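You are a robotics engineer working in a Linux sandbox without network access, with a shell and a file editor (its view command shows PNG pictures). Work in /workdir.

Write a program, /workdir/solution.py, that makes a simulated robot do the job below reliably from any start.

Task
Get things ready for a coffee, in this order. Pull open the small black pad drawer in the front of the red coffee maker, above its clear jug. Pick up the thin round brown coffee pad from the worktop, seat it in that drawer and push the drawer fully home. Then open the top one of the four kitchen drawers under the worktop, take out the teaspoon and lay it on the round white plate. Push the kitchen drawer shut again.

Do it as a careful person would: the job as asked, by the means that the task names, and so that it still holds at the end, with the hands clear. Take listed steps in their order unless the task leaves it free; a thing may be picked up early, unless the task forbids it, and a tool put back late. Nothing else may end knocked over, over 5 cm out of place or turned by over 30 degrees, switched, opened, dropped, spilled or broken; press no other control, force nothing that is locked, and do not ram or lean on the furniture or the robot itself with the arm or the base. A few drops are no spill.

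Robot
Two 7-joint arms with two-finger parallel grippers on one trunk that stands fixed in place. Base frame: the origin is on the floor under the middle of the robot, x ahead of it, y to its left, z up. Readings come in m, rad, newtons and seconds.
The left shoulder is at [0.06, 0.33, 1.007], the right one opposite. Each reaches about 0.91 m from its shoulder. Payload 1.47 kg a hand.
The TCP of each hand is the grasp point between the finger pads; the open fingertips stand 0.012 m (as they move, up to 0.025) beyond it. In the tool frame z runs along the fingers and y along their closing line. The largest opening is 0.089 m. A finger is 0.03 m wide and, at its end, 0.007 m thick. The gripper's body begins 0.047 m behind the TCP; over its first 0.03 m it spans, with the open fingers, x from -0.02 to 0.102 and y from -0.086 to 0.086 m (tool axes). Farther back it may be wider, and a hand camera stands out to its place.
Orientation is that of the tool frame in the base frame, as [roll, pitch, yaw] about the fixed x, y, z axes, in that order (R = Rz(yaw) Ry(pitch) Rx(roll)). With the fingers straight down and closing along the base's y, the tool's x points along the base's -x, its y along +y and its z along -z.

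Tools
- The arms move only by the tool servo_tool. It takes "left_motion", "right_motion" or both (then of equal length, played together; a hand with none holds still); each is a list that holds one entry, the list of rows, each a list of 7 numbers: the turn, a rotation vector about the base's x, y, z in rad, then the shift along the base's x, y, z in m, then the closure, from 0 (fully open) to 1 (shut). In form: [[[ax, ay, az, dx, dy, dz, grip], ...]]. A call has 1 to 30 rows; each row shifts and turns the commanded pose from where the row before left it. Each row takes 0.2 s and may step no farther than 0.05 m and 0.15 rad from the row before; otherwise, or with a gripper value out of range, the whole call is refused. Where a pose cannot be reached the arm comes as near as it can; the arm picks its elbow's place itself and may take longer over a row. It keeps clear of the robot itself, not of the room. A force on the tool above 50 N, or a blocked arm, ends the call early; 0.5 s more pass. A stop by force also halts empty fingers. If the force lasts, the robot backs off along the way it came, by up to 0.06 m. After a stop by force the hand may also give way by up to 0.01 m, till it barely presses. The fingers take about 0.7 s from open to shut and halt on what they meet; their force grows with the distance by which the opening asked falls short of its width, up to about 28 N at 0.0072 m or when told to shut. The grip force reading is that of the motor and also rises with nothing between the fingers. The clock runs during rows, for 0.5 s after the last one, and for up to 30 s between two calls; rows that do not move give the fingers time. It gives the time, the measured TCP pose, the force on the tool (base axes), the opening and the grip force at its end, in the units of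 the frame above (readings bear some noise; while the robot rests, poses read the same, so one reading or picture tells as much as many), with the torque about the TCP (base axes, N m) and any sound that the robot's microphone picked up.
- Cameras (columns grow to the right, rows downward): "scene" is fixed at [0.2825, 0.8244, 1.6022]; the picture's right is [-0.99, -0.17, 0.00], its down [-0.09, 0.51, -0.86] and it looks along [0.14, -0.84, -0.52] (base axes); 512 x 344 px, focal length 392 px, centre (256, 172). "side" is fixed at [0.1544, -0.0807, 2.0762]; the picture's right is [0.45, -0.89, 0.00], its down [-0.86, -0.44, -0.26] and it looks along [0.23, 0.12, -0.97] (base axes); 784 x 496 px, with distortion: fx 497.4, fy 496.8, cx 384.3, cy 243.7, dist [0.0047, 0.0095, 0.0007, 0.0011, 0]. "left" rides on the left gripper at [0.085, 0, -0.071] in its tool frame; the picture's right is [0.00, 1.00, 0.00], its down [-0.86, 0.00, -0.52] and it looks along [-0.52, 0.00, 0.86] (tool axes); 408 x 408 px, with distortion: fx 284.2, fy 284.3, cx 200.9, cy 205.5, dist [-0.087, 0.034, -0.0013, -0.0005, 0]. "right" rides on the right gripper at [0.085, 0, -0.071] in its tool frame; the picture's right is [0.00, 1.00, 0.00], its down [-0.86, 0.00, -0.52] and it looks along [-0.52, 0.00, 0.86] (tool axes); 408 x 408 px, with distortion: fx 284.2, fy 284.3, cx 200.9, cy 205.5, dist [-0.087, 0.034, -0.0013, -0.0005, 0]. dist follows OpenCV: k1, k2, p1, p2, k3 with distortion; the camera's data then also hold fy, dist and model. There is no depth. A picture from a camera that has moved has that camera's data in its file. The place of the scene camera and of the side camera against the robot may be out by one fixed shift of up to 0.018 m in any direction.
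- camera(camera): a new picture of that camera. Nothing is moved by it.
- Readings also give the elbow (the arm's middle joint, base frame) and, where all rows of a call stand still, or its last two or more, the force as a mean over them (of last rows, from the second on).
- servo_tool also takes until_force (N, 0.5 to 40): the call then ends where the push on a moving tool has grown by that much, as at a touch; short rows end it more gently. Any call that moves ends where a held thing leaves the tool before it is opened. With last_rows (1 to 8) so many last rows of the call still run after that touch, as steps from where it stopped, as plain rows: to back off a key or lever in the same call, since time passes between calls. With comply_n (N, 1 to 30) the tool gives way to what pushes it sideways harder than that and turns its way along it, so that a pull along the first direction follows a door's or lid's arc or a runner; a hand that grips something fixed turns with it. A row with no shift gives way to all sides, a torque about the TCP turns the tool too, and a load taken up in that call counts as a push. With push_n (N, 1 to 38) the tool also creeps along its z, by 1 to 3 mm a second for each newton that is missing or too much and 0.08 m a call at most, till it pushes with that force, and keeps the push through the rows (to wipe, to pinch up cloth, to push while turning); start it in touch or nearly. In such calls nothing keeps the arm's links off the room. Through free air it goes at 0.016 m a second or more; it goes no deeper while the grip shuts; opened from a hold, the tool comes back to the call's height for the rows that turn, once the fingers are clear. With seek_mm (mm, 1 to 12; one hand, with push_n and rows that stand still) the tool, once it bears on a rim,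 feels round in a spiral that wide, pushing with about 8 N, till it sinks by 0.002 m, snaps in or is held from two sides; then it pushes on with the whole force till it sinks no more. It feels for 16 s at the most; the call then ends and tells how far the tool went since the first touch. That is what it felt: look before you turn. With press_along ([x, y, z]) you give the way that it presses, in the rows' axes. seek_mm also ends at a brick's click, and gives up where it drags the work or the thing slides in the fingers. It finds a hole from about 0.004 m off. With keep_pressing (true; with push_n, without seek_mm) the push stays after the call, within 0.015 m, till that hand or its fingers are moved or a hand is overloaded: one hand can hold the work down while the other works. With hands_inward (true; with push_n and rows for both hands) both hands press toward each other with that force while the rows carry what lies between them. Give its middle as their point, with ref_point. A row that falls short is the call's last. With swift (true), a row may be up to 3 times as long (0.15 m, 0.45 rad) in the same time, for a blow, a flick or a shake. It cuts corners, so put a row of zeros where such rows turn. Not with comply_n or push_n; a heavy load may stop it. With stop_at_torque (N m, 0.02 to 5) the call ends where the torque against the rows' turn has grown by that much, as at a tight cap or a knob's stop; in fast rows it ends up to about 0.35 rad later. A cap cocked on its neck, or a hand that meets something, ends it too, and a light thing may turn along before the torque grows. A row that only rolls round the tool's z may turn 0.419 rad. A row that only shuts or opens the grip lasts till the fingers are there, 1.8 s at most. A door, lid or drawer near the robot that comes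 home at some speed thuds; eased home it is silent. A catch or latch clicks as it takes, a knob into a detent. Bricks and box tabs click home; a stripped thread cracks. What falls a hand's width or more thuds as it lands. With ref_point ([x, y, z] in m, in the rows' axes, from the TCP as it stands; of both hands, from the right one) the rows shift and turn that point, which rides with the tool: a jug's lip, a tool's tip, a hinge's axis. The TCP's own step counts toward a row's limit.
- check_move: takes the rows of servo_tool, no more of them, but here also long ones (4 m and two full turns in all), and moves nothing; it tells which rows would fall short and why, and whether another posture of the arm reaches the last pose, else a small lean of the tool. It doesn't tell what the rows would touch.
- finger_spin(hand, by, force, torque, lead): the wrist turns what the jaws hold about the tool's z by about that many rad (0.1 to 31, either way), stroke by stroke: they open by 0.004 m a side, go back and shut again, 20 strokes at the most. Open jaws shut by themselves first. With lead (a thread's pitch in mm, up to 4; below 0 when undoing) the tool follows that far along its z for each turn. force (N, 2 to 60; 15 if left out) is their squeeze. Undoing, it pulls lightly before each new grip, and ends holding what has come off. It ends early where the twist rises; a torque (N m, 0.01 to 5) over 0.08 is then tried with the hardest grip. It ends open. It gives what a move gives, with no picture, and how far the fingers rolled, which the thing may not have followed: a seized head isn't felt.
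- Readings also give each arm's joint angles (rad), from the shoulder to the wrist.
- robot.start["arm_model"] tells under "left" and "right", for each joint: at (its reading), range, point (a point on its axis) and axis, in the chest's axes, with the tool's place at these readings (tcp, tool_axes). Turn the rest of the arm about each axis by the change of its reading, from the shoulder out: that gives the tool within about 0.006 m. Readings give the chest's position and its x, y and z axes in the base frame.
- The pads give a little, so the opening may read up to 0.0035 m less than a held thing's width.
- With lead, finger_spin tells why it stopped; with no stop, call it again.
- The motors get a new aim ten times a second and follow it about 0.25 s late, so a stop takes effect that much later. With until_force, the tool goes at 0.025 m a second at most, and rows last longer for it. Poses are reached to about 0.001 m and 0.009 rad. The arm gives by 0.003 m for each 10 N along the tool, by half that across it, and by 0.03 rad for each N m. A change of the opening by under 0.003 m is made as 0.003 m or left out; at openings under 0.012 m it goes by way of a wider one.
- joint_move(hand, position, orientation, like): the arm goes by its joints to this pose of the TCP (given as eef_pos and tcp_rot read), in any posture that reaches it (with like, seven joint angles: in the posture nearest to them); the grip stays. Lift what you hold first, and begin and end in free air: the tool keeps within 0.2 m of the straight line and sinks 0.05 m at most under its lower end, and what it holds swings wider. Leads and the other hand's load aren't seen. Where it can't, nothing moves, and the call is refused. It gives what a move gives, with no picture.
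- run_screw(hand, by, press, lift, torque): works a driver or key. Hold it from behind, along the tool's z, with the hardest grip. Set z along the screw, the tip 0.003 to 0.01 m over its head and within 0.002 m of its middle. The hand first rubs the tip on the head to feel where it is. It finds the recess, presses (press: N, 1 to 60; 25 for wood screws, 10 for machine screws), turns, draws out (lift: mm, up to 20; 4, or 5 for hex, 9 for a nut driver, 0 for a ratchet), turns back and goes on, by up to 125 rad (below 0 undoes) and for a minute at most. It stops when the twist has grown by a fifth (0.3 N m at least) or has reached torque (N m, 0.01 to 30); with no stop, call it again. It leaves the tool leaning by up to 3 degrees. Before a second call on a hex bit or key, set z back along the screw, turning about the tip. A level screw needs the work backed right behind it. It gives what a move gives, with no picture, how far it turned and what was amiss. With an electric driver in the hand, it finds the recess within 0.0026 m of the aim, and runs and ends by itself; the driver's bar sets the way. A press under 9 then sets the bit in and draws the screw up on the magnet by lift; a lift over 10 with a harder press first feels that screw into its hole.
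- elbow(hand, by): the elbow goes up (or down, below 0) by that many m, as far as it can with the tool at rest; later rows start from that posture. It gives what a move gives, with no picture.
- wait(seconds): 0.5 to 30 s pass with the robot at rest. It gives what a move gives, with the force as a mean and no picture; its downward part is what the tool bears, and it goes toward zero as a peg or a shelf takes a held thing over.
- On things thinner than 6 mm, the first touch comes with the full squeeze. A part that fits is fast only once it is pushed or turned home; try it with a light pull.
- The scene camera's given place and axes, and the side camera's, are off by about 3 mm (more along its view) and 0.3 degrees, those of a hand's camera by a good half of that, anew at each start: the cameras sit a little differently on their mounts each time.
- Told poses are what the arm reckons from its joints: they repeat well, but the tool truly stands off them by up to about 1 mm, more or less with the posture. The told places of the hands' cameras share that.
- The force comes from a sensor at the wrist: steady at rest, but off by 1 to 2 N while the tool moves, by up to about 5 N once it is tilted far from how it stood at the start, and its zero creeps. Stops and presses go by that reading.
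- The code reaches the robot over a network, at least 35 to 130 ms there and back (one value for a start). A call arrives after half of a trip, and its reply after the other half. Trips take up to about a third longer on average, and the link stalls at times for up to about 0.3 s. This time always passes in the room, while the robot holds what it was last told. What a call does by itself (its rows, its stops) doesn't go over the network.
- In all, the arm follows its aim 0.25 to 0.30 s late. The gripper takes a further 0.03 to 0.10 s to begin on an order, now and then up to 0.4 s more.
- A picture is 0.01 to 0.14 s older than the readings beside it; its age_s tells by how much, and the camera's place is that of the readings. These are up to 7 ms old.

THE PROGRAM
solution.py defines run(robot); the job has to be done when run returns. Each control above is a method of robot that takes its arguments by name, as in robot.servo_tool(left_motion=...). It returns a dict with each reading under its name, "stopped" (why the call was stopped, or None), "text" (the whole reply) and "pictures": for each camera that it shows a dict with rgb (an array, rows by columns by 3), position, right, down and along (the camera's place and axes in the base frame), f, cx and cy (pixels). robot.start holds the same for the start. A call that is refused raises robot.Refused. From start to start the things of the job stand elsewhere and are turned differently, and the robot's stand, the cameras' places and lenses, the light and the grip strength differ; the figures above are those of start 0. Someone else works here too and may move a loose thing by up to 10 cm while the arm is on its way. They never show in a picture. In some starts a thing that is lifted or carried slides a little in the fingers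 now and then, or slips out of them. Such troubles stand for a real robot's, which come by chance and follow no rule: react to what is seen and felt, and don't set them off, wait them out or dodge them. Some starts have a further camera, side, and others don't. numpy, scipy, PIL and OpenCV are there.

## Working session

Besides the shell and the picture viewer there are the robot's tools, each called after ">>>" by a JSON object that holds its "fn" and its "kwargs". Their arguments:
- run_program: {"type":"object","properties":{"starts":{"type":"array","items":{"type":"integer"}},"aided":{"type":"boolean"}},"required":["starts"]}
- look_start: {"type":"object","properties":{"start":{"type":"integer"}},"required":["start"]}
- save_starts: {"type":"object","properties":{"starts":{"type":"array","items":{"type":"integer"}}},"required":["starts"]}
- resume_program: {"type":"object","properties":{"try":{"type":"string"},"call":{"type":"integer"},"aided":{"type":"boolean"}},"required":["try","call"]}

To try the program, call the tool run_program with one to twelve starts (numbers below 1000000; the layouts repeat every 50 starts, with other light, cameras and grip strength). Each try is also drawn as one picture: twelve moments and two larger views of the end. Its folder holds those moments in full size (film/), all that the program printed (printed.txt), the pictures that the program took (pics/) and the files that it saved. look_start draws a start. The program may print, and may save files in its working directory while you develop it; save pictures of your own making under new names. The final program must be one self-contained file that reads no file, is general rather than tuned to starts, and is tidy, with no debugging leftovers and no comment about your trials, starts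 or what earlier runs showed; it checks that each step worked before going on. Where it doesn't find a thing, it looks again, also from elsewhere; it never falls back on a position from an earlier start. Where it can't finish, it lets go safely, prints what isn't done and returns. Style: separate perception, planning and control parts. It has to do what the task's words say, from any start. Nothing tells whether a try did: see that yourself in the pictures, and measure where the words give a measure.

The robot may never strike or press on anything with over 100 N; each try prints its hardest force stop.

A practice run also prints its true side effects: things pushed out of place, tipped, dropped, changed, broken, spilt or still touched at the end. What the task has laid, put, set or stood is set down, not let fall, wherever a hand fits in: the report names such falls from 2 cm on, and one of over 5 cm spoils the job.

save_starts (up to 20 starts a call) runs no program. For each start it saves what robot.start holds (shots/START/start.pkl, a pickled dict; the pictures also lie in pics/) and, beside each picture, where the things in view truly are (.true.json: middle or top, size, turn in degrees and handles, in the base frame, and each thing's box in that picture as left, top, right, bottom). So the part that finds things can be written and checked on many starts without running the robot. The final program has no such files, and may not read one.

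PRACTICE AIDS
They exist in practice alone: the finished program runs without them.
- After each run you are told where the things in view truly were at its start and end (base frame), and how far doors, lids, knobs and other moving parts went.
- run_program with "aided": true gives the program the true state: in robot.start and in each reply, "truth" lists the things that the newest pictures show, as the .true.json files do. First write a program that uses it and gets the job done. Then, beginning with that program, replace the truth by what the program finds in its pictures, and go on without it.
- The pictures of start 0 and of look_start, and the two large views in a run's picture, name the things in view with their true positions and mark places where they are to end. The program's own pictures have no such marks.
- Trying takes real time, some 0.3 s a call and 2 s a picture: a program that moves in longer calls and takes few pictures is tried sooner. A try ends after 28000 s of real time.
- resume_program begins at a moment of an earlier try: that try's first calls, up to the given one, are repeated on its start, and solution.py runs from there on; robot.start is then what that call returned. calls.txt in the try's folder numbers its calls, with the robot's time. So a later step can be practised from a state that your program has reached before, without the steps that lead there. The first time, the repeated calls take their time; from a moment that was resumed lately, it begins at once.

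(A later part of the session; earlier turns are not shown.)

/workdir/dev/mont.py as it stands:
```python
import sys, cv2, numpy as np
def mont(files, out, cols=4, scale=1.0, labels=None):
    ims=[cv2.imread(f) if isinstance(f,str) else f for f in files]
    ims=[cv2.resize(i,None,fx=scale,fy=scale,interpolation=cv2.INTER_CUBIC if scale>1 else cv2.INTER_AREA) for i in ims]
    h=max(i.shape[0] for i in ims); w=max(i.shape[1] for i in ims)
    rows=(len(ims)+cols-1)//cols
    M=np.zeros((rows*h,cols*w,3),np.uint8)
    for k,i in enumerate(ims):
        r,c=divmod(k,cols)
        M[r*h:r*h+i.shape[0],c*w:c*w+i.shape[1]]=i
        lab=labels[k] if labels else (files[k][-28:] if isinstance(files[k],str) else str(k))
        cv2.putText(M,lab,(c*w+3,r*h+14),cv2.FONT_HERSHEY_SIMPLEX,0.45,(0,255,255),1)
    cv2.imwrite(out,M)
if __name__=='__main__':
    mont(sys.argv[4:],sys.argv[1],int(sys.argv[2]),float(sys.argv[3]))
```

View /workdir/view/m1.png

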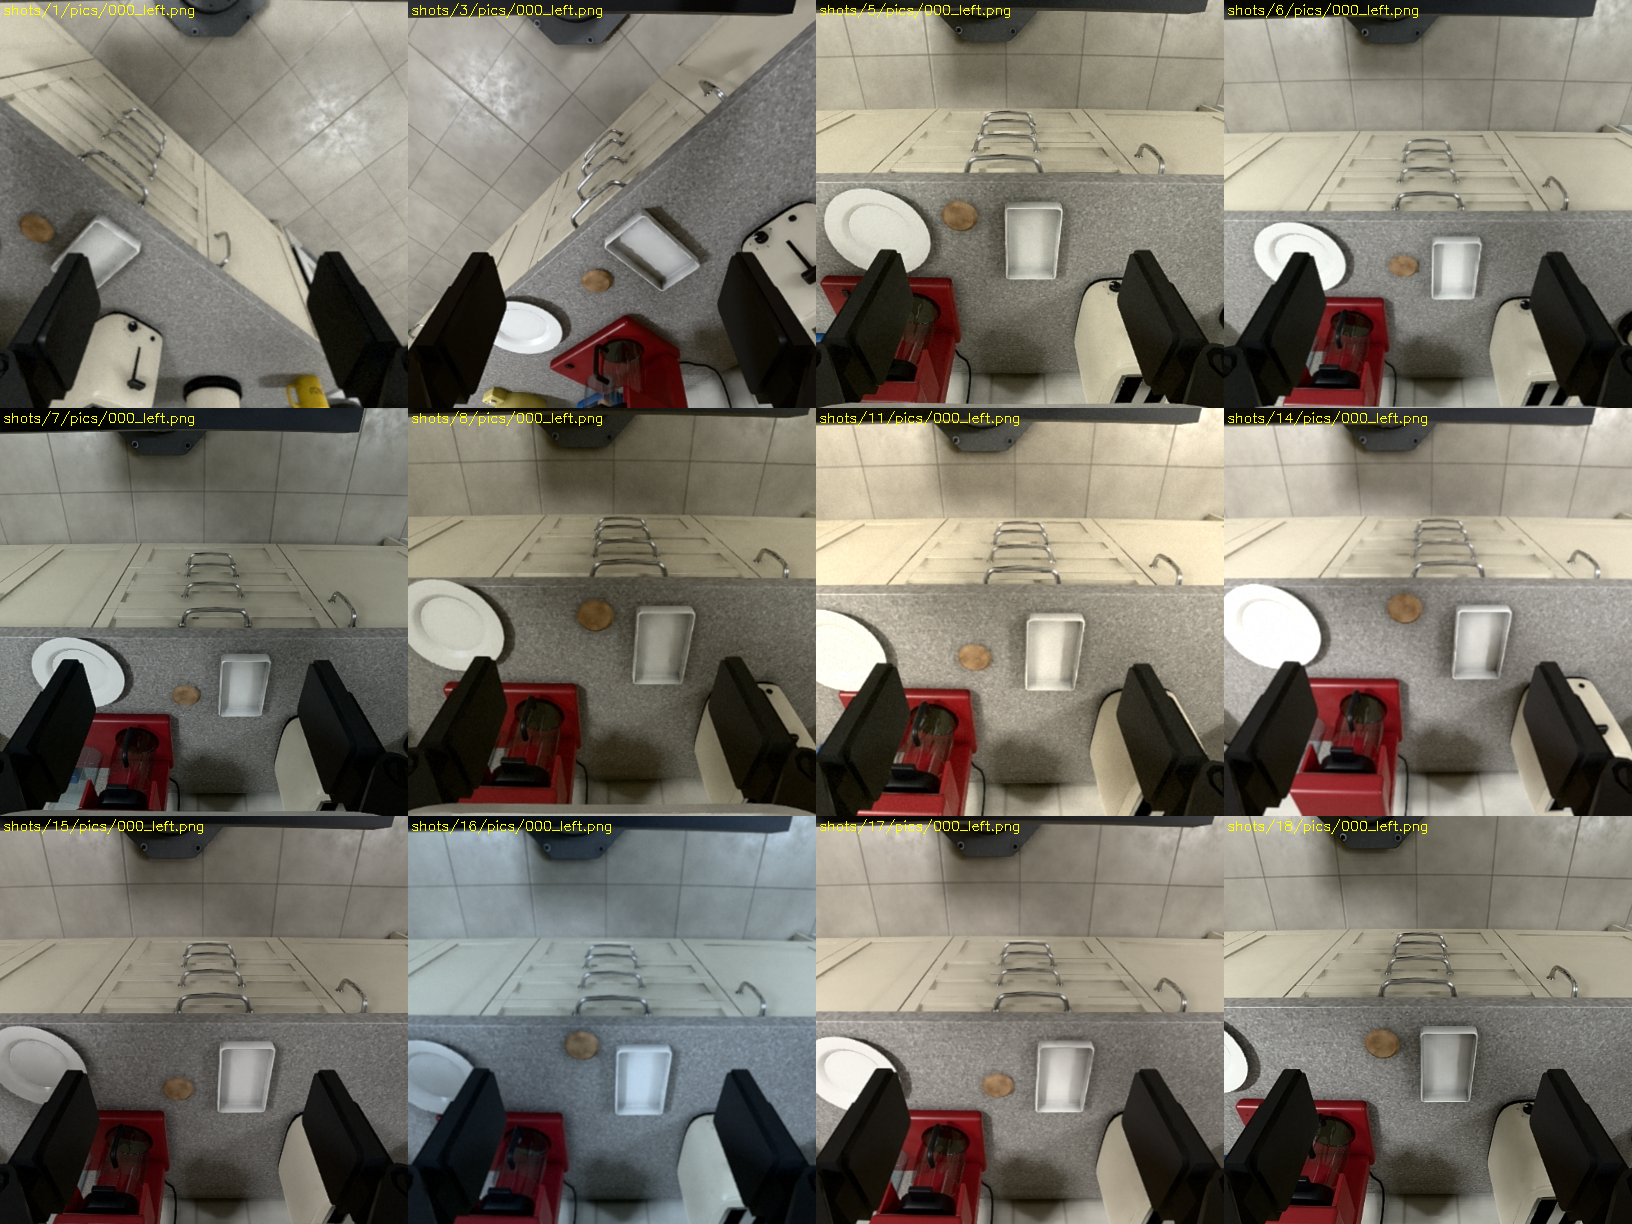

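View /workdir/view/m2.png

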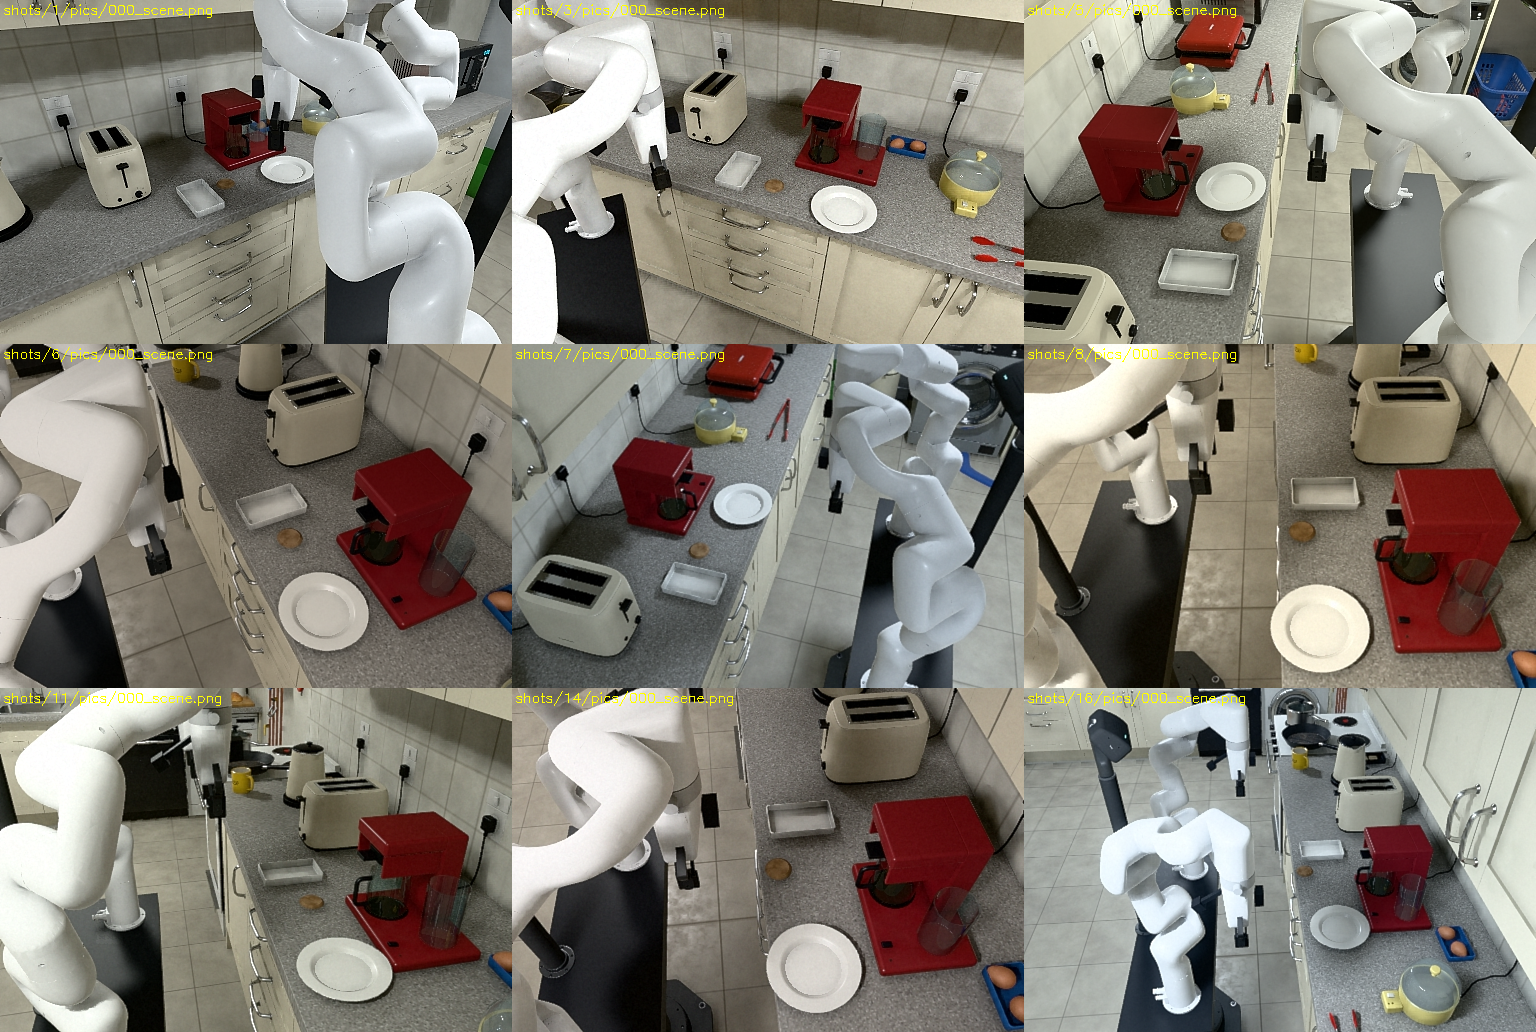

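>>> {"fn": "save_starts", "kwargs": {"starts": [20,21,22,23,24,25,26,27,28,29,30,31,32,33,34,35,36,37,38,39]}}

```text
shots/20: start.pkl, pics/000_scene.true.json, pics/000_right.true.json, pics/000_left.true.json, pics/000_side.true.json
shots/21: start.pkl, pics/000_scene.true.json, pics/000_right.true.json, pics/000_left.true.json, pics/000_side.true.json
shots/22: start.pkl, pics/000_scene.true.json, pics/000_right.true.json, pics/000_left.true.json, pics/000_side.true.json
shots/23: start.pkl, pics/000_scene.true.json, pics/000_right.true.json, pics/000_left.true.json, pics/000_side.true.json
shots/24: start.pkl, pics/000_scene.true.json, pics/000_right.true.json, pics/000_left.true.json, pics/000_side.true.json
shots/25: start.pkl, pics/000_scene.true.json, pics/000_right.true.json, pics/000_left.true.json, pics/000_side.true.json
shots/26: start.pkl, pics/000_scene.true.json, pics/000_right.true.json, pics/000_left.true.json, pics/000_side.true.json
shots/27: start.pkl, pics/000_scene.true.json, pics/000_right.true.json, pics/000_left.true.json, pics/000_side.true.json
shots/28: start.pkl, pics/000_scene.true.json, pics/000_right.true.json, pics/000_left.true.json, pics/000_side.true.json
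shots/29: start.pkl, pics/000_scene.true.json, pics/000_right.true.json, pics/000_left.true.json, pics/000_side.true.json
shots/30: start.pkl, pics/000_scene.true.json, pics/000_right.true.json, pics/000_left.true.json, pics/000_side.true.json
shots/31: start.pkl, pics/000_scene.true.json, pics/000_right.true.json, pics/000_left.true.json, pics/000_side.true.json
shots/32: start.pkl, pics/000_scene.true.json, pics/000_right.true.json, pics/000_left.true.json, pics/000_side.true.json
shots/33: start.pkl, pics/000_scene.true.json, pics/000_right.true.json, pics/000_left.true.json, pics/000_side.true.json
shots/34: start.pkl, pics/000_scene.true.json, pics/000_right.true.json, pics/000_left.true.json, pics/000_side.true.json
shots/35: start.pkl, pics/000_scene.true.json, pics/000_right.true.json, pics/000_left.true.json, pics/000_side.true.json
shots/36: start.pkl, pics/000_scene.true.json, pics/000_right.true.json, pics/000_left.true.json, pics/000_side.true.json
shots/37: start.pkl, pics/000_scene.true.json, pics/000_right.true.json, pics/000_left.true.json, pics/000_side.true.json
shots/38: start.pkl, pics/000_scene.true.json, pics/000_right.true.json, pics/000_left.true.json, pics/000_side.true.json
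shots/39: start.pkl, pics/000_scene.true.json, pics/000_right.true.json, pics/000_left.true.json, pics/000_side.true.json
```

```bash
cd /workdir && cat > dev/truth.py <<'EOF'
import pickle, json, glob
import numpy as np
def truth(s):
    th={}
    for f in glob.glob(f'/workdir/shots/{s}/pics/*.true.json'):
        for t in json.load(open(f))['things']:
            th[t['name']]=t
    return th
def start(s):
    return pickle.load(open(f'/workdir/shots/{s}/start.pkl','rb'))
def frame(th):
    d=th['top cooker side unit drawer']
    v=np.array(d['centre'][:2])-np.array(d['handles'][0][:2])
    a=-np.array(d['axis'][:2]); yaw=np.arctan2(a[1],a[0])
    return np.array(d['handles'][0][:2]),yaw
if __name__=='__main__':
  for s in range(40):
    th=truth(s); d=start(s)
    o,yaw=frame(th)
    R=np.array([[np.cos(yaw),np.sin(yaw)],[-np.sin(yaw),np.cos(yaw)]])
    f=lambda p:np.round(R@(np.array(p[:2])-o),3)
    print(s,'yaw',round(np.degrees(yaw)),'H',o,'robot',f([0,0]),'cm',f(th['coffee maker pad drawer']['handles'][0]),th['coffee maker pad drawer']['axis'][:2],'pad',f(th['coffee pad']['centre']),'plate',f(th['plate 2h']['top']) if 'plate 2h' in th else None,'dish',f(th['coffee pad dish']['centre']) if 'coffee pad dish' in th else None,'side' in d['pictures'], d['pictures']['left']['f'], d['pictures']['left']['rgb'].shape[:2], d['chest position'][2])
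EOF
python3 dev/truth.py
```

```text
0 yaw 0 H [0.478 0.143] robot [-0.478 -0.143] cm [ 0.224 -0.193] [-1.0, 0.0] pad [ 0.065 -0.091] plate [ 0.099 -0.319] dish None True 284.2 (408, 408) 1.0072
1 yaw -45 H [ 0.474 -0.201] robot [-0.477 -0.193] cm [ 0.225 -0.192] [-0.71, 0.71] pad [ 0.156 -0.059] plate [ 0.098 -0.291] dish None True 284.2 (408, 408) 1.0069
2 yaw 0 H [0.478 0.143] robot [-0.478 -0.143] cm [ 0.224 -0.193] [-1.0, 0.0] pad [ 0.074 -0.071] plate [ 0.122 -0.363] dish None True 284.2 (408, 408) 1.0069
3 yaw 45 H [0.52  0.085] robot [-0.428  0.308] cm [ 0.224 -0.193] [-0.71, -0.71] pad [ 0.105 -0.081] plate [ 0.078 -0.317] dish None True 284.2 (408, 408) 1.007
4 yaw -45 H [ 0.474 -0.202] robot [-0.478 -0.192] cm [ 0.223 -0.192] [-0.71, 0.71] pad [ 0.142 -0.08 ] plate [ 0.096 -0.307] dish None True 284.2 (408, 408) 1.007
5 yaw 0 H [0.428 0.093] robot [-0.428 -0.093] cm [ 0.224 -0.193] [-1.0, 0.0] pad [ 0.068 -0.076] plate [ 0.104 -0.233] dish [0.122 0.057] True 284.2 (408, 408) 1.0069
6 yaw 0 H [0.528 0.143] robot [-0.528 -0.143] cm [ 0.224 -0.193] [-1.0, 0.0] pad [ 0.121 -0.057] plate [ 0.092 -0.281] dish None True 284.2 (408, 408) 1.007
7 yaw 0 H [0.528 0.193] robot [-0.528 -0.193] cm [ 0.224 -0.193] [-1.0, 0.0] pad [ 0.159 -0.068] plate [ 0.087 -0.297] dish None True 284.2 (408, 408) 1.0072
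8 yaw 0 H [0.428 0.143] robot [-0.428 -0.143] cm [ 0.224 -0.193] [-1.0, 0.0] pad [ 0.058 -0.066] plate [ 0.079 -0.333] dish [0.122 0.057] True 284.2 (408, 408) 1.007
9 yaw 0 H [0.528 0.093] robot [-0.528 -0.093] cm [ 0.224 -0.193] [-1.0, 0.0] pad [ 0.076 -0.053] plate [ 0.122 -0.363] dish None True 284.2 (408, 408) 1.007
10 yaw 0 H [0.478 0.093] robot [-0.478 -0.093] cm [ 0.224 -0.193] [-1.0, 0.0] pad [ 0.055 -0.072] plate [ 0.122 -0.363] dish None True 284.2 (408, 408) 1.007
11 yaw 0 H [0.428 0.143] robot [-0.428 -0.143] cm [ 0.224 -0.193] [-1.0, 0.0] pad [ 0.139 -0.093] plate [ 0.122 -0.363] dish [0.122 0.057] True 284.2 (408, 408) 1.007
12 yaw 0 H [0.478 0.143] robot [-0.478 -0.143] cm [ 0.224 -0.193] [-1.0, 0.0] pad [ 0.099 -0.061] plate [ 0.089 -0.436] dish None True 284.2 (408, 408) 1.0071
13 yaw 0 H [0.528 0.143] robot [-0.528 -0.143] cm [ 0.224 -0.193] [-1.0, 0.0] pad [ 0.095 -0.077] plate [ 0.122 -0.363] dish None True 284.2 (408, 408) 1.0071
14 yaw 0 H [0.428 0.193] robot [-0.428 -0.193] cm [ 0.224 -0.193] [-1.0, 0.0] pad [ 0.046 -0.09 ] plate [ 0.087 -0.356] dish None True 284.2 (408, 408) 1.0069
15 yaw 0 H [0.478 0.143] robot [-0.478 -0.143] cm [ 0.224 -0.193] [-1.0, 0.0] pad [ 0.158 -0.076] plate [ 0.095 -0.351] dish None True 284.2 (408, 408) 1.0068
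16 yaw 0 H [0.478 0.143] robot [-0.478 -0.143] cm [ 0.224 -0.193] [-1.0, 0.0] pad [ 0.041 -0.058] plate [ 0.122 -0.363] dish None True 284.2 (408, 408) 1.007
17 yaw 0 H [0.478 0.143] robot [-0.478 -0.143] cm [ 0.224 -0.193] [-1.0, 0.0] pad [ 0.15  -0.071] plate [ 0.122 -0.363] dish None True 284.2 (408, 408) 1.0071
18 yaw 0 H [0.478 0.193] robot [-0.478 -0.193] cm [ 0.224 -0.193] [-1.0, 0.0] pad [ 0.076 -0.064] plate [ 0.096 -0.426] dish [0.122 0.057] True 284.2 (408, 408) 1.007
19 yaw 0 H [0.528 0.143] robot [-0.528 -0.143] cm [ 0.224 -0.193] [-1.0, 0.0] pad [ 0.038 -0.06 ] plate [ 0.122 -0.363] dish None True 284.2 (408, 408) 1.007
20 yaw 0 H [0.478 0.093] robot [-0.478 -0.093] cm [ 0.224 -0.193] [-1.0, 0.0] pad [ 0.128 -0.083] plate [ 0.122 -0.363] dish None True 284.2 (408, 408) 1.007
21 yaw 0 H [0.428 0.143] robot [-0.428 -0.143] cm [ 0.224 -0.193] [-1.0, 0.0] pad [ 0.144 -0.076] plate [ 0.073 -0.342] dish [0.122 0.057] True 284.2 (408, 408) 1.007
22 yaw 0 H [0.428 0.093] robot [-0.428 -0.093] cm [ 0.224 -0.193] [-1.0, 0.0] pad [ 0.102 -0.066] plate [ 0.084 -0.263] dish [0.122 0.057] True 284.2 (408, 408) 1.007
23 yaw 0 H [0.628 0.193] robot [-0.628 -0.193] cm [ 0.224 -0.193] [-1.0, 0.0] pad [ 0.154 -0.066] plate [ 0.122 -0.363] dish None True 284.2 (408, 408) 1.0069
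24 yaw 0 H [0.478 0.093] robot [-0.478 -0.093] cm [ 0.224 -0.193] [-1.0, 0.0] pad [ 0.091 -0.07 ] plate [ 0.078 -0.386] dish None True 284.2 (408, 408) 1.007
25 yaw 0 H [0.428 0.193] robot [-0.428 -0.193] cm [ 0.224 -0.193] [-1.0, 0.0] pad [ 0.099 -0.079] plate [ 0.078 -0.413] dish [0.122 0.057] True 284.2 (408, 408) 1.0068
26 yaw 0 H [0.478 0.093] robot [-0.478 -0.093] cm [ 0.224 -0.193] [-1.0, 0.0] pad [ 0.219 -0.053] plate [ 0.122 -0.363] dish None True 284.2 (408, 408) 1.0071
27 yaw 0 H [0.428 0.143] robot [-0.428 -0.143] cm [ 0.224 -0.193] [-1.0, 0.0] pad [ 0.046 -0.074] plate [ 0.098 -0.287] dish None True 284.2 (408, 408) 1.007
28 yaw 0 H [0.428 0.193] robot [-0.428 -0.193] cm [ 0.224 -0.193] [-1.0, 0.0] pad [ 0.035 -0.079] plate [ 0.122 -0.363] dish [0.122 0.057] True 284.2 (408, 408) 1.0068
29 yaw 0 H [0.428 0.093] robot [-0.428 -0.093] cm [ 0.224 -0.193] [-1.0, 0.0] pad [ 0.061 -0.079] plate [ 0.08  -0.418] dish None True 284.2 (408, 408) 1.0071
30 yaw 0 H [0.428 0.143] robot [-0.428 -0.143] cm [ 0.224 -0.193] [-1.0, 0.0] pad [ 0.108 -0.077] plate [ 0.122 -0.363] dish None True 284.2 (408, 408) 1.0071
31 yaw 0 H [0.478 0.093] robot [-0.478 -0.093] cm [ 0.224 -0.193] [-1.0, 0.0] pad [ 0.143 -0.09 ] plate [ 0.122 -0.363] dish None True 284.2 (408, 408) 1.0071
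32 yaw -45 H [ 0.439 -0.237] robot [-0.478 -0.143] cm [ 0.224 -0.193] [-0.71, 0.71] pad [ 0.117 -0.057] plate [ 0.122 -0.363] dish None True 284.2 (408, 408) 1.007
33 yaw 0 H [0.578 0.243] robot [-0.578 -0.243] cm [ 0.224 -0.193] [-1.0, 0.0] pad [ 0.065 -0.061] plate [ 0.077 -0.426] dish None True 284.2 (408, 408) 1.007
34 yaw 0 H [0.478 0.093] robot [-0.478 -0.093] cm [ 0.224 -0.193] [-1.0, 0.0] pad [ 0.154 -0.079] plate [ 0.094 -0.288] dish None True 284.2 (408, 408) 1.007
35 yaw -45 H [ 0.439 -0.166] robot [-0.428 -0.193] cm [ 0.224 -0.193] [-0.71, 0.71] pad [ 0.097 -0.08 ] plate [ 0.086 -0.294] dish None True 284.2 (408, 408) 1.0071
36 yaw 0 H [0.528 0.143] robot [-0.528 -0.143] cm [ 0.224 -0.193] [-1.0, 0.0] pad [ 0.102 -0.079] plate [ 0.122 -0.363] dish None True 284.2 (408, 408) 1.0071
37 yaw 0 H [0.428 0.143] robot [-0.428 -0.143] cm [ 0.224 -0.193] [-1.0, 0.0] pad [ 0.057 -0.066] plate [ 0.086 -0.4  ] dish [0.122 0.057] True 284.2 (408, 408) 1.0071
38 yaw 0 H [0.478 0.143] robot [-0.478 -0.143] cm [ 0.224 -0.193] [-1.0, 0.0] pad [ 0.065 -0.08 ] plate [ 0.077 -0.435] dish None True 284.2 (408, 408) 1.0071
39 yaw 0 H [0.478 0.143] robot [-0.478 -0.143] cm [ 0.224 -0.193] [-1.0, 0.0] pad [ 0.065 -0.059] plate [ 0.079 -0.231] dish [0.122 0.057] True 284.2 (408, 408) 1.0069
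```

```bash
cd /workdir && cat > dev/base.py <<'EOF'
import numpy as np, cv2, pickle, time
from scipy.spatial.transform import Rotation as Rot

def rz(a): return Rot.from_euler('z',a).as_matrix()
def ry(a): return Rot.from_euler('y',a).as_matrix()
def rx(a): return Rot.from_euler('x',a).as_matrix()
DOWN=np.diag([-1.,1.,-1.])
def tool(yaw=0,pitch=0,roll=0):
    "fingers down, leaned forward by pitch, heading yaw, rolled about own z"
    return rz(yaw)@ry(-pitch)@DOWN@rz(roll)

class Kin:
    def __init__(s,start,hand):
        m=start['arm_model'][hand]
        s.at=np.array(m['at']); s.range=np.array(m['range'])
        c=np.array(start['chest position']); A=np.array(start['chest axes']).T
        s.pt=np.array(m['point'])@A.T+c; s.ax=np.array(m['axis'])@A.T
        s.ax/=np.linalg.norm(s.ax,axis=1)[:,None]
        s.tcp=A@np.array(m['tcp'])+c; s.R=A@np.array(m['tool_axes']).T
    def fk(s,q):
        R=np.eye(3); t=np.zeros(3); P=[];A=[]
        Rs=Rot.from_rotvec(s.ax*(np.asarray(q)-s.at)[:,None]).as_matrix()
        for i in range(7):
            P.append(R@s.pt[i]+t); A.append(R@s.ax[i])
            t=t+R@(s.pt[i]-Rs[i]@s.pt[i]); R=R@Rs[i]
        return R@s.tcp+t,R@s.R,np.array(P),np.array(A)
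    def ik(s,p,R,q0,it=100):
        q=np.array(q0,float)
        for _ in range(it):
            pp,RR,P,A=s.fk(q)
            e=np.r_[p-pp,0.3*Rot.from_matrix(R@RR.T).as_rotvec()]
            if np.linalg.norm(e)<2e-4: break
            J=np.r_[np.cross(A,pp-P).T,0.3*A.T]
            dq=J.T@np.linalg.solve(J@J.T+1e-4*np.eye(6),e)
            q=np.clip(q+dq*min(1,0.3/np.abs(dq).max()),s.range[:,0]+.03,s.range[:,1]-.03)
        return q,np.linalg.norm(e)

class Bot:
    def __init__(s,robot):
        s.r=robot; s.last=robot.start; s.n=0
        s.grip={h:float(np.clip(1-robot.start[h+'_width']/0.089,0,1)) for h in('left','right')}
        s.truth={}
        s.upd(robot.start)
    def upd(s,rep):
        if 'left_eef_pos' in rep: s.last=rep
        tr=rep.get('truth')
        if tr:
            for t in (tr['things'] if isinstance(tr,dict) and 'things' in tr else tr): s.truth[t['name']]=t
        return rep
    def pose(s,h):
        return np.array(s.last[h+'_eef_pos']),Rot.from_euler('xyz',s.last[h+'_tcp_rot']).as_matrix()
    def show(s,h,tag=''):
        l=s.last
        print(tag,h,'t',l['t'],'p',l[h+'_eef_pos'],'r',l[h+'_tcp_rot'],'F',l[h+'_ft_force'],'w',l[h+'_width'],'gf',l[h+'_finger_force'],'q',l[h+'_joint angles'],'el',l[h+'_elbow'],'stop',l['stopped'])
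    def move(s,h,p=None,R=None,grip=None,v=0.04,w=0.14,hold=0,tag='',**kw):
        p0,R0=s.pose(h)
        p=p0 if p is None else np.array(p,float); R=R0 if R is None else R
        if grip is not None: s.grip[h]=grip
        rv=Rot.from_matrix(R@R0.T).as_rotvec(); d=p-p0
        n=int(max(1,np.ceil(np.linalg.norm(d)/v),np.ceil(np.linalg.norm(rv)/w)))
        rows=[[*map(float,rv/n),*map(float,d/n),s.grip[h]]]*n+[[0,0,0,0,0,0,s.grip[h]]]*hold
        for i in range(0,len(rows),30):
            rep=s.upd(s.r.servo_tool(**{h+'_motion':[rows[i:i+30]]},**kw))
            if rep['stopped']: break
        s.show(h,tag+' err %.4f'%np.linalg.norm(s.pose(h)[0]-p))
        return rep
    def jaw(s,h,width,n=1):
        s.grip[h]=float(np.clip(1-width/0.089,0,1))
        rep=s.upd(s.r.servo_tool(**{h+'_motion':[[[0,0,0,0,0,0,s.grip[h]]]*n]})); s.show(h,'jaw'); return rep
    def pic(s,cam,name=None):
        rep=s.upd(s.r.camera(camera=cam)); p=rep['pictures'][cam]
        s.n+=1; name=name or '%02d_%s'%(s.n,cam)
        pickle.dump((p,rep.get('truth')),open(name+'.pkl','wb'))
        return p
EOF
cat > dev/e1.py <<'EOF'
def run(robot):
    import os
    print(os.getcwd(), os.path.exists('/workdir/dev'))
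    b=Bot(robot)
    print(robot.start['truth'])
    H=np.array(b.truth['coffee maker pad drawer']['handles'][0]); K=np.array(b.truth['top cooker side unit drawer']['handles'][0])
    d=np.radians
    rep=b.move('left',[0.3,0.3,1.25]); print(rep['text'], rep.keys(), rep['pictures'].keys())
    b.move('right',H+[-0.25,0,0.12],tool(0,d(35))); b.pic('right')
    b.move('right',H+[-0.12,0,0.03],tool(0,d(45))); b.pic('right')
    b.move('right',H+[-0.06,0,0.0],tool(0,d(45))); b.pic('right'); b.pic('scene'); b.pic('side')
    b.move('right',H+[-0.06,0,0.0],tool(0,d(0))); b.pic('right')
    b.move('right',H+[-0.06,-0.06,0.0],tool(d(50),d(20))); b.pic('right')
    b.move('right',H+[-0.25,-0.2,0.12],tool(0,0))
    b.move('left',K+[-0.05,0,0.2],tool(0,0)); b.pic('left')
    b.move('left',K+[-0.07,0,0.05],tool(0,d(20))); b.pic('left'); b.pic('scene'); b.pic('side')
    rep=robot.camera(camera='left'); print(rep['text'],rep.keys())
    print(robot.check_move(left_motion=[[[0,-0.8,0,-0.1,0,0,0]]])['text'])
EOF
cat dev/base.py dev/e1.py > solution.py
```

```text
(no output)
```

>>> {"fn": "run_program", "kwargs": {"starts": [0], "aided": true}}

```text
start 0: the program ran to its end; ended at 20 s after 22 calls; force stops 0; side effects: none; picture: runs/003_start0/film.png
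truly, at the start (base frame, m): coffee maker pad drawer middle [0.764, -0.05, 1.09], slid to -0.0 (shut 0.0, open 0.115); coffee pad middle [0.543, 0.052, 0.915], turned 78.0 degrees; coffee basket top [0.775, -0.05, 1.083], turned -90.0 degrees; top cooker side unit drawer middle [0.725, 0.143, 0.778], slid to 0.0 (shut 0.0, open 0.475); plate 2h top [0.577, -0.176, 0.915], turned 1.0 degrees
truly, at the end (base frame, m): coffee maker pad drawer middle [0.764, -0.05, 1.09], slid to -0.0 (shut 0.0, open 0.115); coffee pad middle [0.543, 0.052, 0.915], turned 78.0 degrees; top cooker side unit drawer middle [0.725, 0.143, 0.778], slid to 0.0 (shut 0.0, open 0.475); plate 2h top [0.577, -0.176, 0.915], turned 1.0 degrees; coffee pad dish middle [0.6, 0.2, 0.922], turned -90.0 degrees; plate middle [0.577, -0.176, 0.921], turned 1.0 degrees; toaster browning dial middle [0.692, 0.37, 0.948], turned to 100.0 degrees (shut 0.0, open 250.0); second cooker side unit drawer middle [0.725, 0.143, 0.635], slid to 0.0 (shut 0.0, open 0.475); coffee maker switch middle [0.726, -0.19, 0.943], turned to -10.0 degrees (shut -10.0, open 10.0); coffee jug middle [0.754, -0.05, 0.992], turned -90.0 degrees; coffee maker tank middle [0.835, -0.188, 1.01], turned -90.0 degrees; egg boiler switch middle [0.696, -0.512, 0.943], turned to -10.0 degrees (shut -10.0, open 10.0)
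truly, parts that move: coffee maker pad drawer slides from 0 (shut) to 115 (open) mm: -0 at the start, -0 to -0 on the way, -0 at the end; top cooker side unit drawer slides from 0 (shut) to 475 (open) mm: 0 at the start, 0 to 0 on the way, 0 at the end; coffee maker switch turns from -10 (shut) to 10 (open) degrees: -10 at the start, -10 to -10 on the way, -10 at the end; toaster browning dial turns from 0 (shut) to 250 (open) degrees: 100 at the start, 100 to 100 on the way, 100 at the end; egg boiler switch turns from -10 (shut) to 10 (open) degrees: -10 at the start, -10 to -10 on the way, -10 at the end; second cooker side unit drawer slides from 0 (shut) to 475 (open) mm: 0 at the start, 0 to 0 on the way, 0 at the end
0.0]
right_width: 0.0889
right_finger_force: 0.1
right_joint angles: [0.654, -0.251, 0.033, 1.265, 0.009, 2.129, -2.449]
right_elbow: [0.0409, -0.342, 1.304]
left joints allow a turn about the tool's z of: [1.571, -6.283]
chest position: [-0.0001, -0.0001, 1.0072]
chest axes: [[1.0, 0.0, 0.0], [0.0, 1.0, 0.0001], [0.0, -0.0001, 1.0]] dict_keys(['stopped', 'text', 't', 'left_eef_pos', 'left_tcp_rot', 'left_ft_force', 'left_wrist_torque', 'left_width', 'left_finger_force', 'left_joint angles', 'left_elbow', 'right_eef_pos', 'right_tcp_rot', 'right_ft_force', 'right_wrist_torque', 'right_width', 'right_finger_force', 'right_joint angles', 'right_elbow', "left joints allow a turn about the tool's z of", 'chest position', 'chest axes', 'truth', 'pictures']) dict_keys([])
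 err 0.0009 right t 3.6 p [0.4514, -0.0496, 1.2145] r [-3.136, 0.606, -3.138] F [0.6, 0.8, -1.4] w 0.0889 gf 0.2 q [0.628, -0.293, 0.145, 1.834, -0.403, 1.175, -2.292] el [0.027, -0.3449, 1.3017] stop None
 err 0.0008 right t 5.3 p [0.5817, -0.0501, 1.1243] r [3.136, 0.787, 3.135] F [0.3, 0.6, -2.4] w 0.0889 gf 0.0 q [0.515, -0.061, 0.079, 1.948, -0.675, 0.679, -2.131] el [0.0879, -0.3092, 1.3031] stop None
 err 0.0021 right t 6.6 p [0.6426, -0.0503, 1.097] r [3.138, 0.789, -3.14] F [0.7, 0.7, -1.2] w 0.0889 gf 0.1 q [0.475, 0.122, 0.047, 1.817, -0.684, 0.593, -2.168] el [0.137, -0.2881, 1.2912] stop None
 err 0.0013 right t 9.0 p [0.6416, -0.0501, 1.0938] r [-3.14, 0.049, -3.136] F [0.3, -0.1, -0.2] w 0.0889 gf 0.0 q [0.433, 0.866, 0.113, 0.393, -0.117, 1.843, -2.676] el [0.2911, -0.2171, 1.1571] stop None
 err 0.0015 right t 12.1 p [0.6418, -0.1089, 1.094] r [3.138, 0.349, -2.274] F [0.4, -0.6, 0.1] w 0.0889 gf 0.1 q [-0.534, 1.258, 2.032, 1.358, -1.356, 1.721, -3.058] el [0.318, -0.4279, 1.1189] stop None
 err 0.0024 right t 15.0 p [0.4531, -0.2521, 1.2156] r [-3.135, 0.002, 3.142] F [0.0, 0.0, 0.0] w 0.0889 gf 0.0 q [-0.901, 0.923, 2.272, 1.372, -0.901, 2.25, -2.185] el [0.2239, -0.4721, 1.2109] stop None
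 err 0.0006 left t 17.5 p [0.428, 0.1427, 0.9965] r [3.14, -0.003, 3.141] F [0.3, -0.1, -0.1] w 0.0889 gf 0.2 q [0.942, -0.227, -0.435, 2.171, -0.103, 1.182, -2.583] el [0.0659, 0.3589, 1.303] stop None
 err 0.0004 left t 19.1 p [0.4079, 0.1429, 0.8456] r [-3.14, 0.346, 3.14] F [-0.6, -0.2, 0.2] w 0.0889 gf 0.1 q [0.768, -0.178, -0.279, 2.714, -0.637, 0.351, -2.084] el [0.0692, 0.342, 1.304] stop None
taken dict_keys(['stopped', 'text', 'taken', 'truth', 'pictures'])
every row is in reach
```

```bash
cd /workdir; ls -R runs/003_start0 | head -80; head -c 1500 runs/003_start0/printed.txt; cat runs/003_start0/calls.txt | head -30
```

```text
runs/003_start0:
01_right.pkl
02_right.pkl
03_right.pkl
04_scene.pkl
05_side.pkl
06_right.pkl
07_right.pkl
08_left.pkl
09_left.pkl
10_scene.pkl
11_side.pkl
calls.txt
film
film.png
pics
printed.txt
solution.py

runs/003_start0/film:
00_0s.png
01_5s.png
02_5s.png
03_7s.png
04_7s.png
05_12s.png
06_12s.png
07_18s.png
08_18s.png
09_19s.png
10_19s.png
11_20s.png

runs/003_start0/pics:
000_left.json
000_left.png
000_right.json
000_right.png
000_scene.json
000_scene.png
000_side.json
000_side.png
003_right.json
003_right.png
006_right.json
006_right.png
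008_right.json
008_right.png
009_scene.json
009_scene.png
010_side.json
010_side.png
012_right.json
012_right.png
015_right.json
015_right.png
019_left.json
019_left.png
021_left.json
021_left.png
022_scene.json
022_scene.png
023_side.json
023_side.png
024_left.json
024_left.png
/workdir/runs/003_start0 True
[{'name': 'coffee maker pad drawer', 'centre': [0.764, -0.05, 1.09], 'handles': [[0.702, -0.05, 1.095]], 'moves': 'slides', 'axis': [-1.0, 0.0, 0.0], 'now': -0.0, 'shut_open': [0.0, 0.115]}, {'name': 'coffee pad', 'centre': [0.543, 0.052, 0.915], 'size': [0.066, 0.066, 0.011], 'yaw': 78.0, 'tilt': 0, 'foot_top_z': [0.91, 0.921]}, {'name': 'coffee basket', 'top': [0.775, -0.05, 1.083], 'size': [0.084, 0.084], 'yaw': -90.0}, {'name': 'top cooker side unit drawer', 'centre': [0.725, 0.143, 0.778], 'handles': [[0.478, 0.143, 0.796]], 'moves': 'slides', 'axis': [-1.0, 0.0, 0.0], 'now': 0.0, 'shut_open': [0.0, 0.475]}, {'name': 'plate 2h', 'top': [0.577, -0.176, 0.915], 'size': [0.096, 0.096], 'yaw': 1.0}]
 err 0.0009 left t 1.6 p [0.3004, 0.3002, 1.2492] r [-3.14, -0.002, 3.14] F [0.1, -0.2, -0.3] w 0.0889 gf 0.2 q [0.86, -0.637, -0.342, 1.693, -0.225, 2.049, -2.665] el [-0.0139, 0.4441, 1.2721] stop None
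t: 1.6
left_eef_pos: [0.3004, 0.3002, 1.2492]
left_tcp_rot: [-3.14, -0.002, 3.14]
left_ft_force: [0.1, -0.2, -0.3]
left_wrist_torque: [0.02, 0.01, -0.01]
left_width: 0.0889
left_finger_force: 0.2
left_joint angles: [0.86, -0.637, -0.342, 1.693, -0.225, 2.049, -2.665]
left_elbow: [-0.0139, 0.4441, 1.2721]
right_eef_pos: [0.2918, -0.134, 1.3041]
right_tcp_rot: [3.141, 0.0, 3.14]
right_ft_force: [0.3, 0.0, 0.1]
right_wrist_torque: [-0.01, 0.04, 0.0]
right_width: 0.0889
right_finger_force: 0.1
right_joint angles: [0.654, -0.251, 0.033, 1.265, 0.009, 2.121 1.6 s servo_tool
2 3.6 s servo_tool
3 3.7 s camera
4 5.3 s servo_tool
5 5.5 s camera
6 6.6 s servo_tool
7 6.7 s camera
8 6.8 s camera
9 7.0 s camera
10 9.0 s servo_tool
11 9.1 s camera
12 12.1 s servo_tool
13 12.2 s camera
14 15.0 s servo_tool
15 17.5 s servo_tool
16 17.6 s camera
17 19.1 s servo_tool
18 19.2 s camera
19 19.3 s camera
20 19.4 s camera
21 19.6 s camera
22 19.8 s check_move
```

View /workdir/runs/003_start0/film.png

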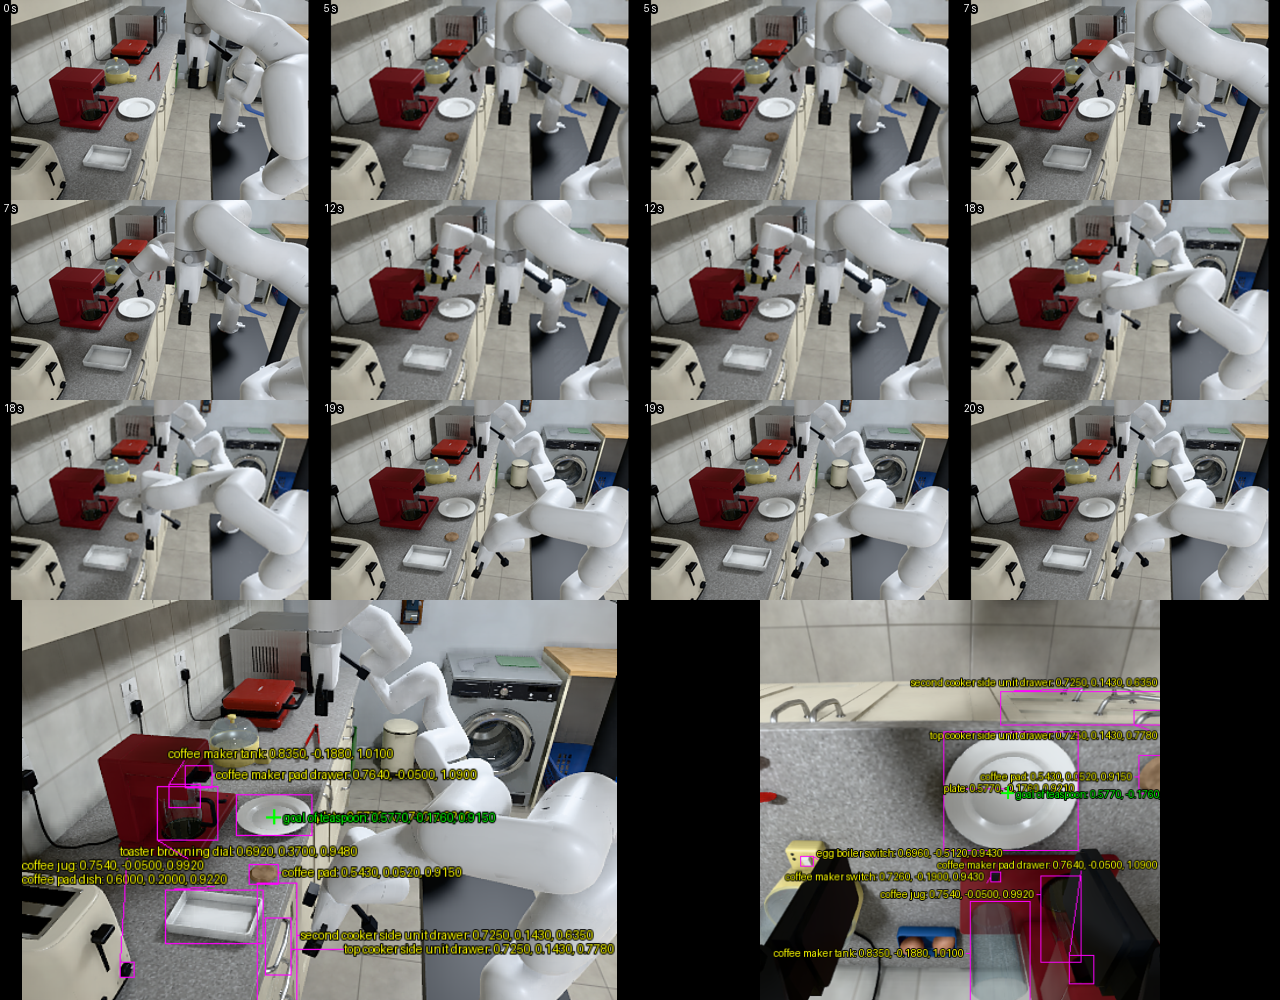

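```bash
cd /workdir && P=runs/003_start0/pics; python3 dev/mont.py view/m1.png 3 1.5 $P/003_right.png $P/006_right.png $P/008_right.png $P/012_right.png $P/015_right.png $P/021_left.png
```

```text
(no output)
```

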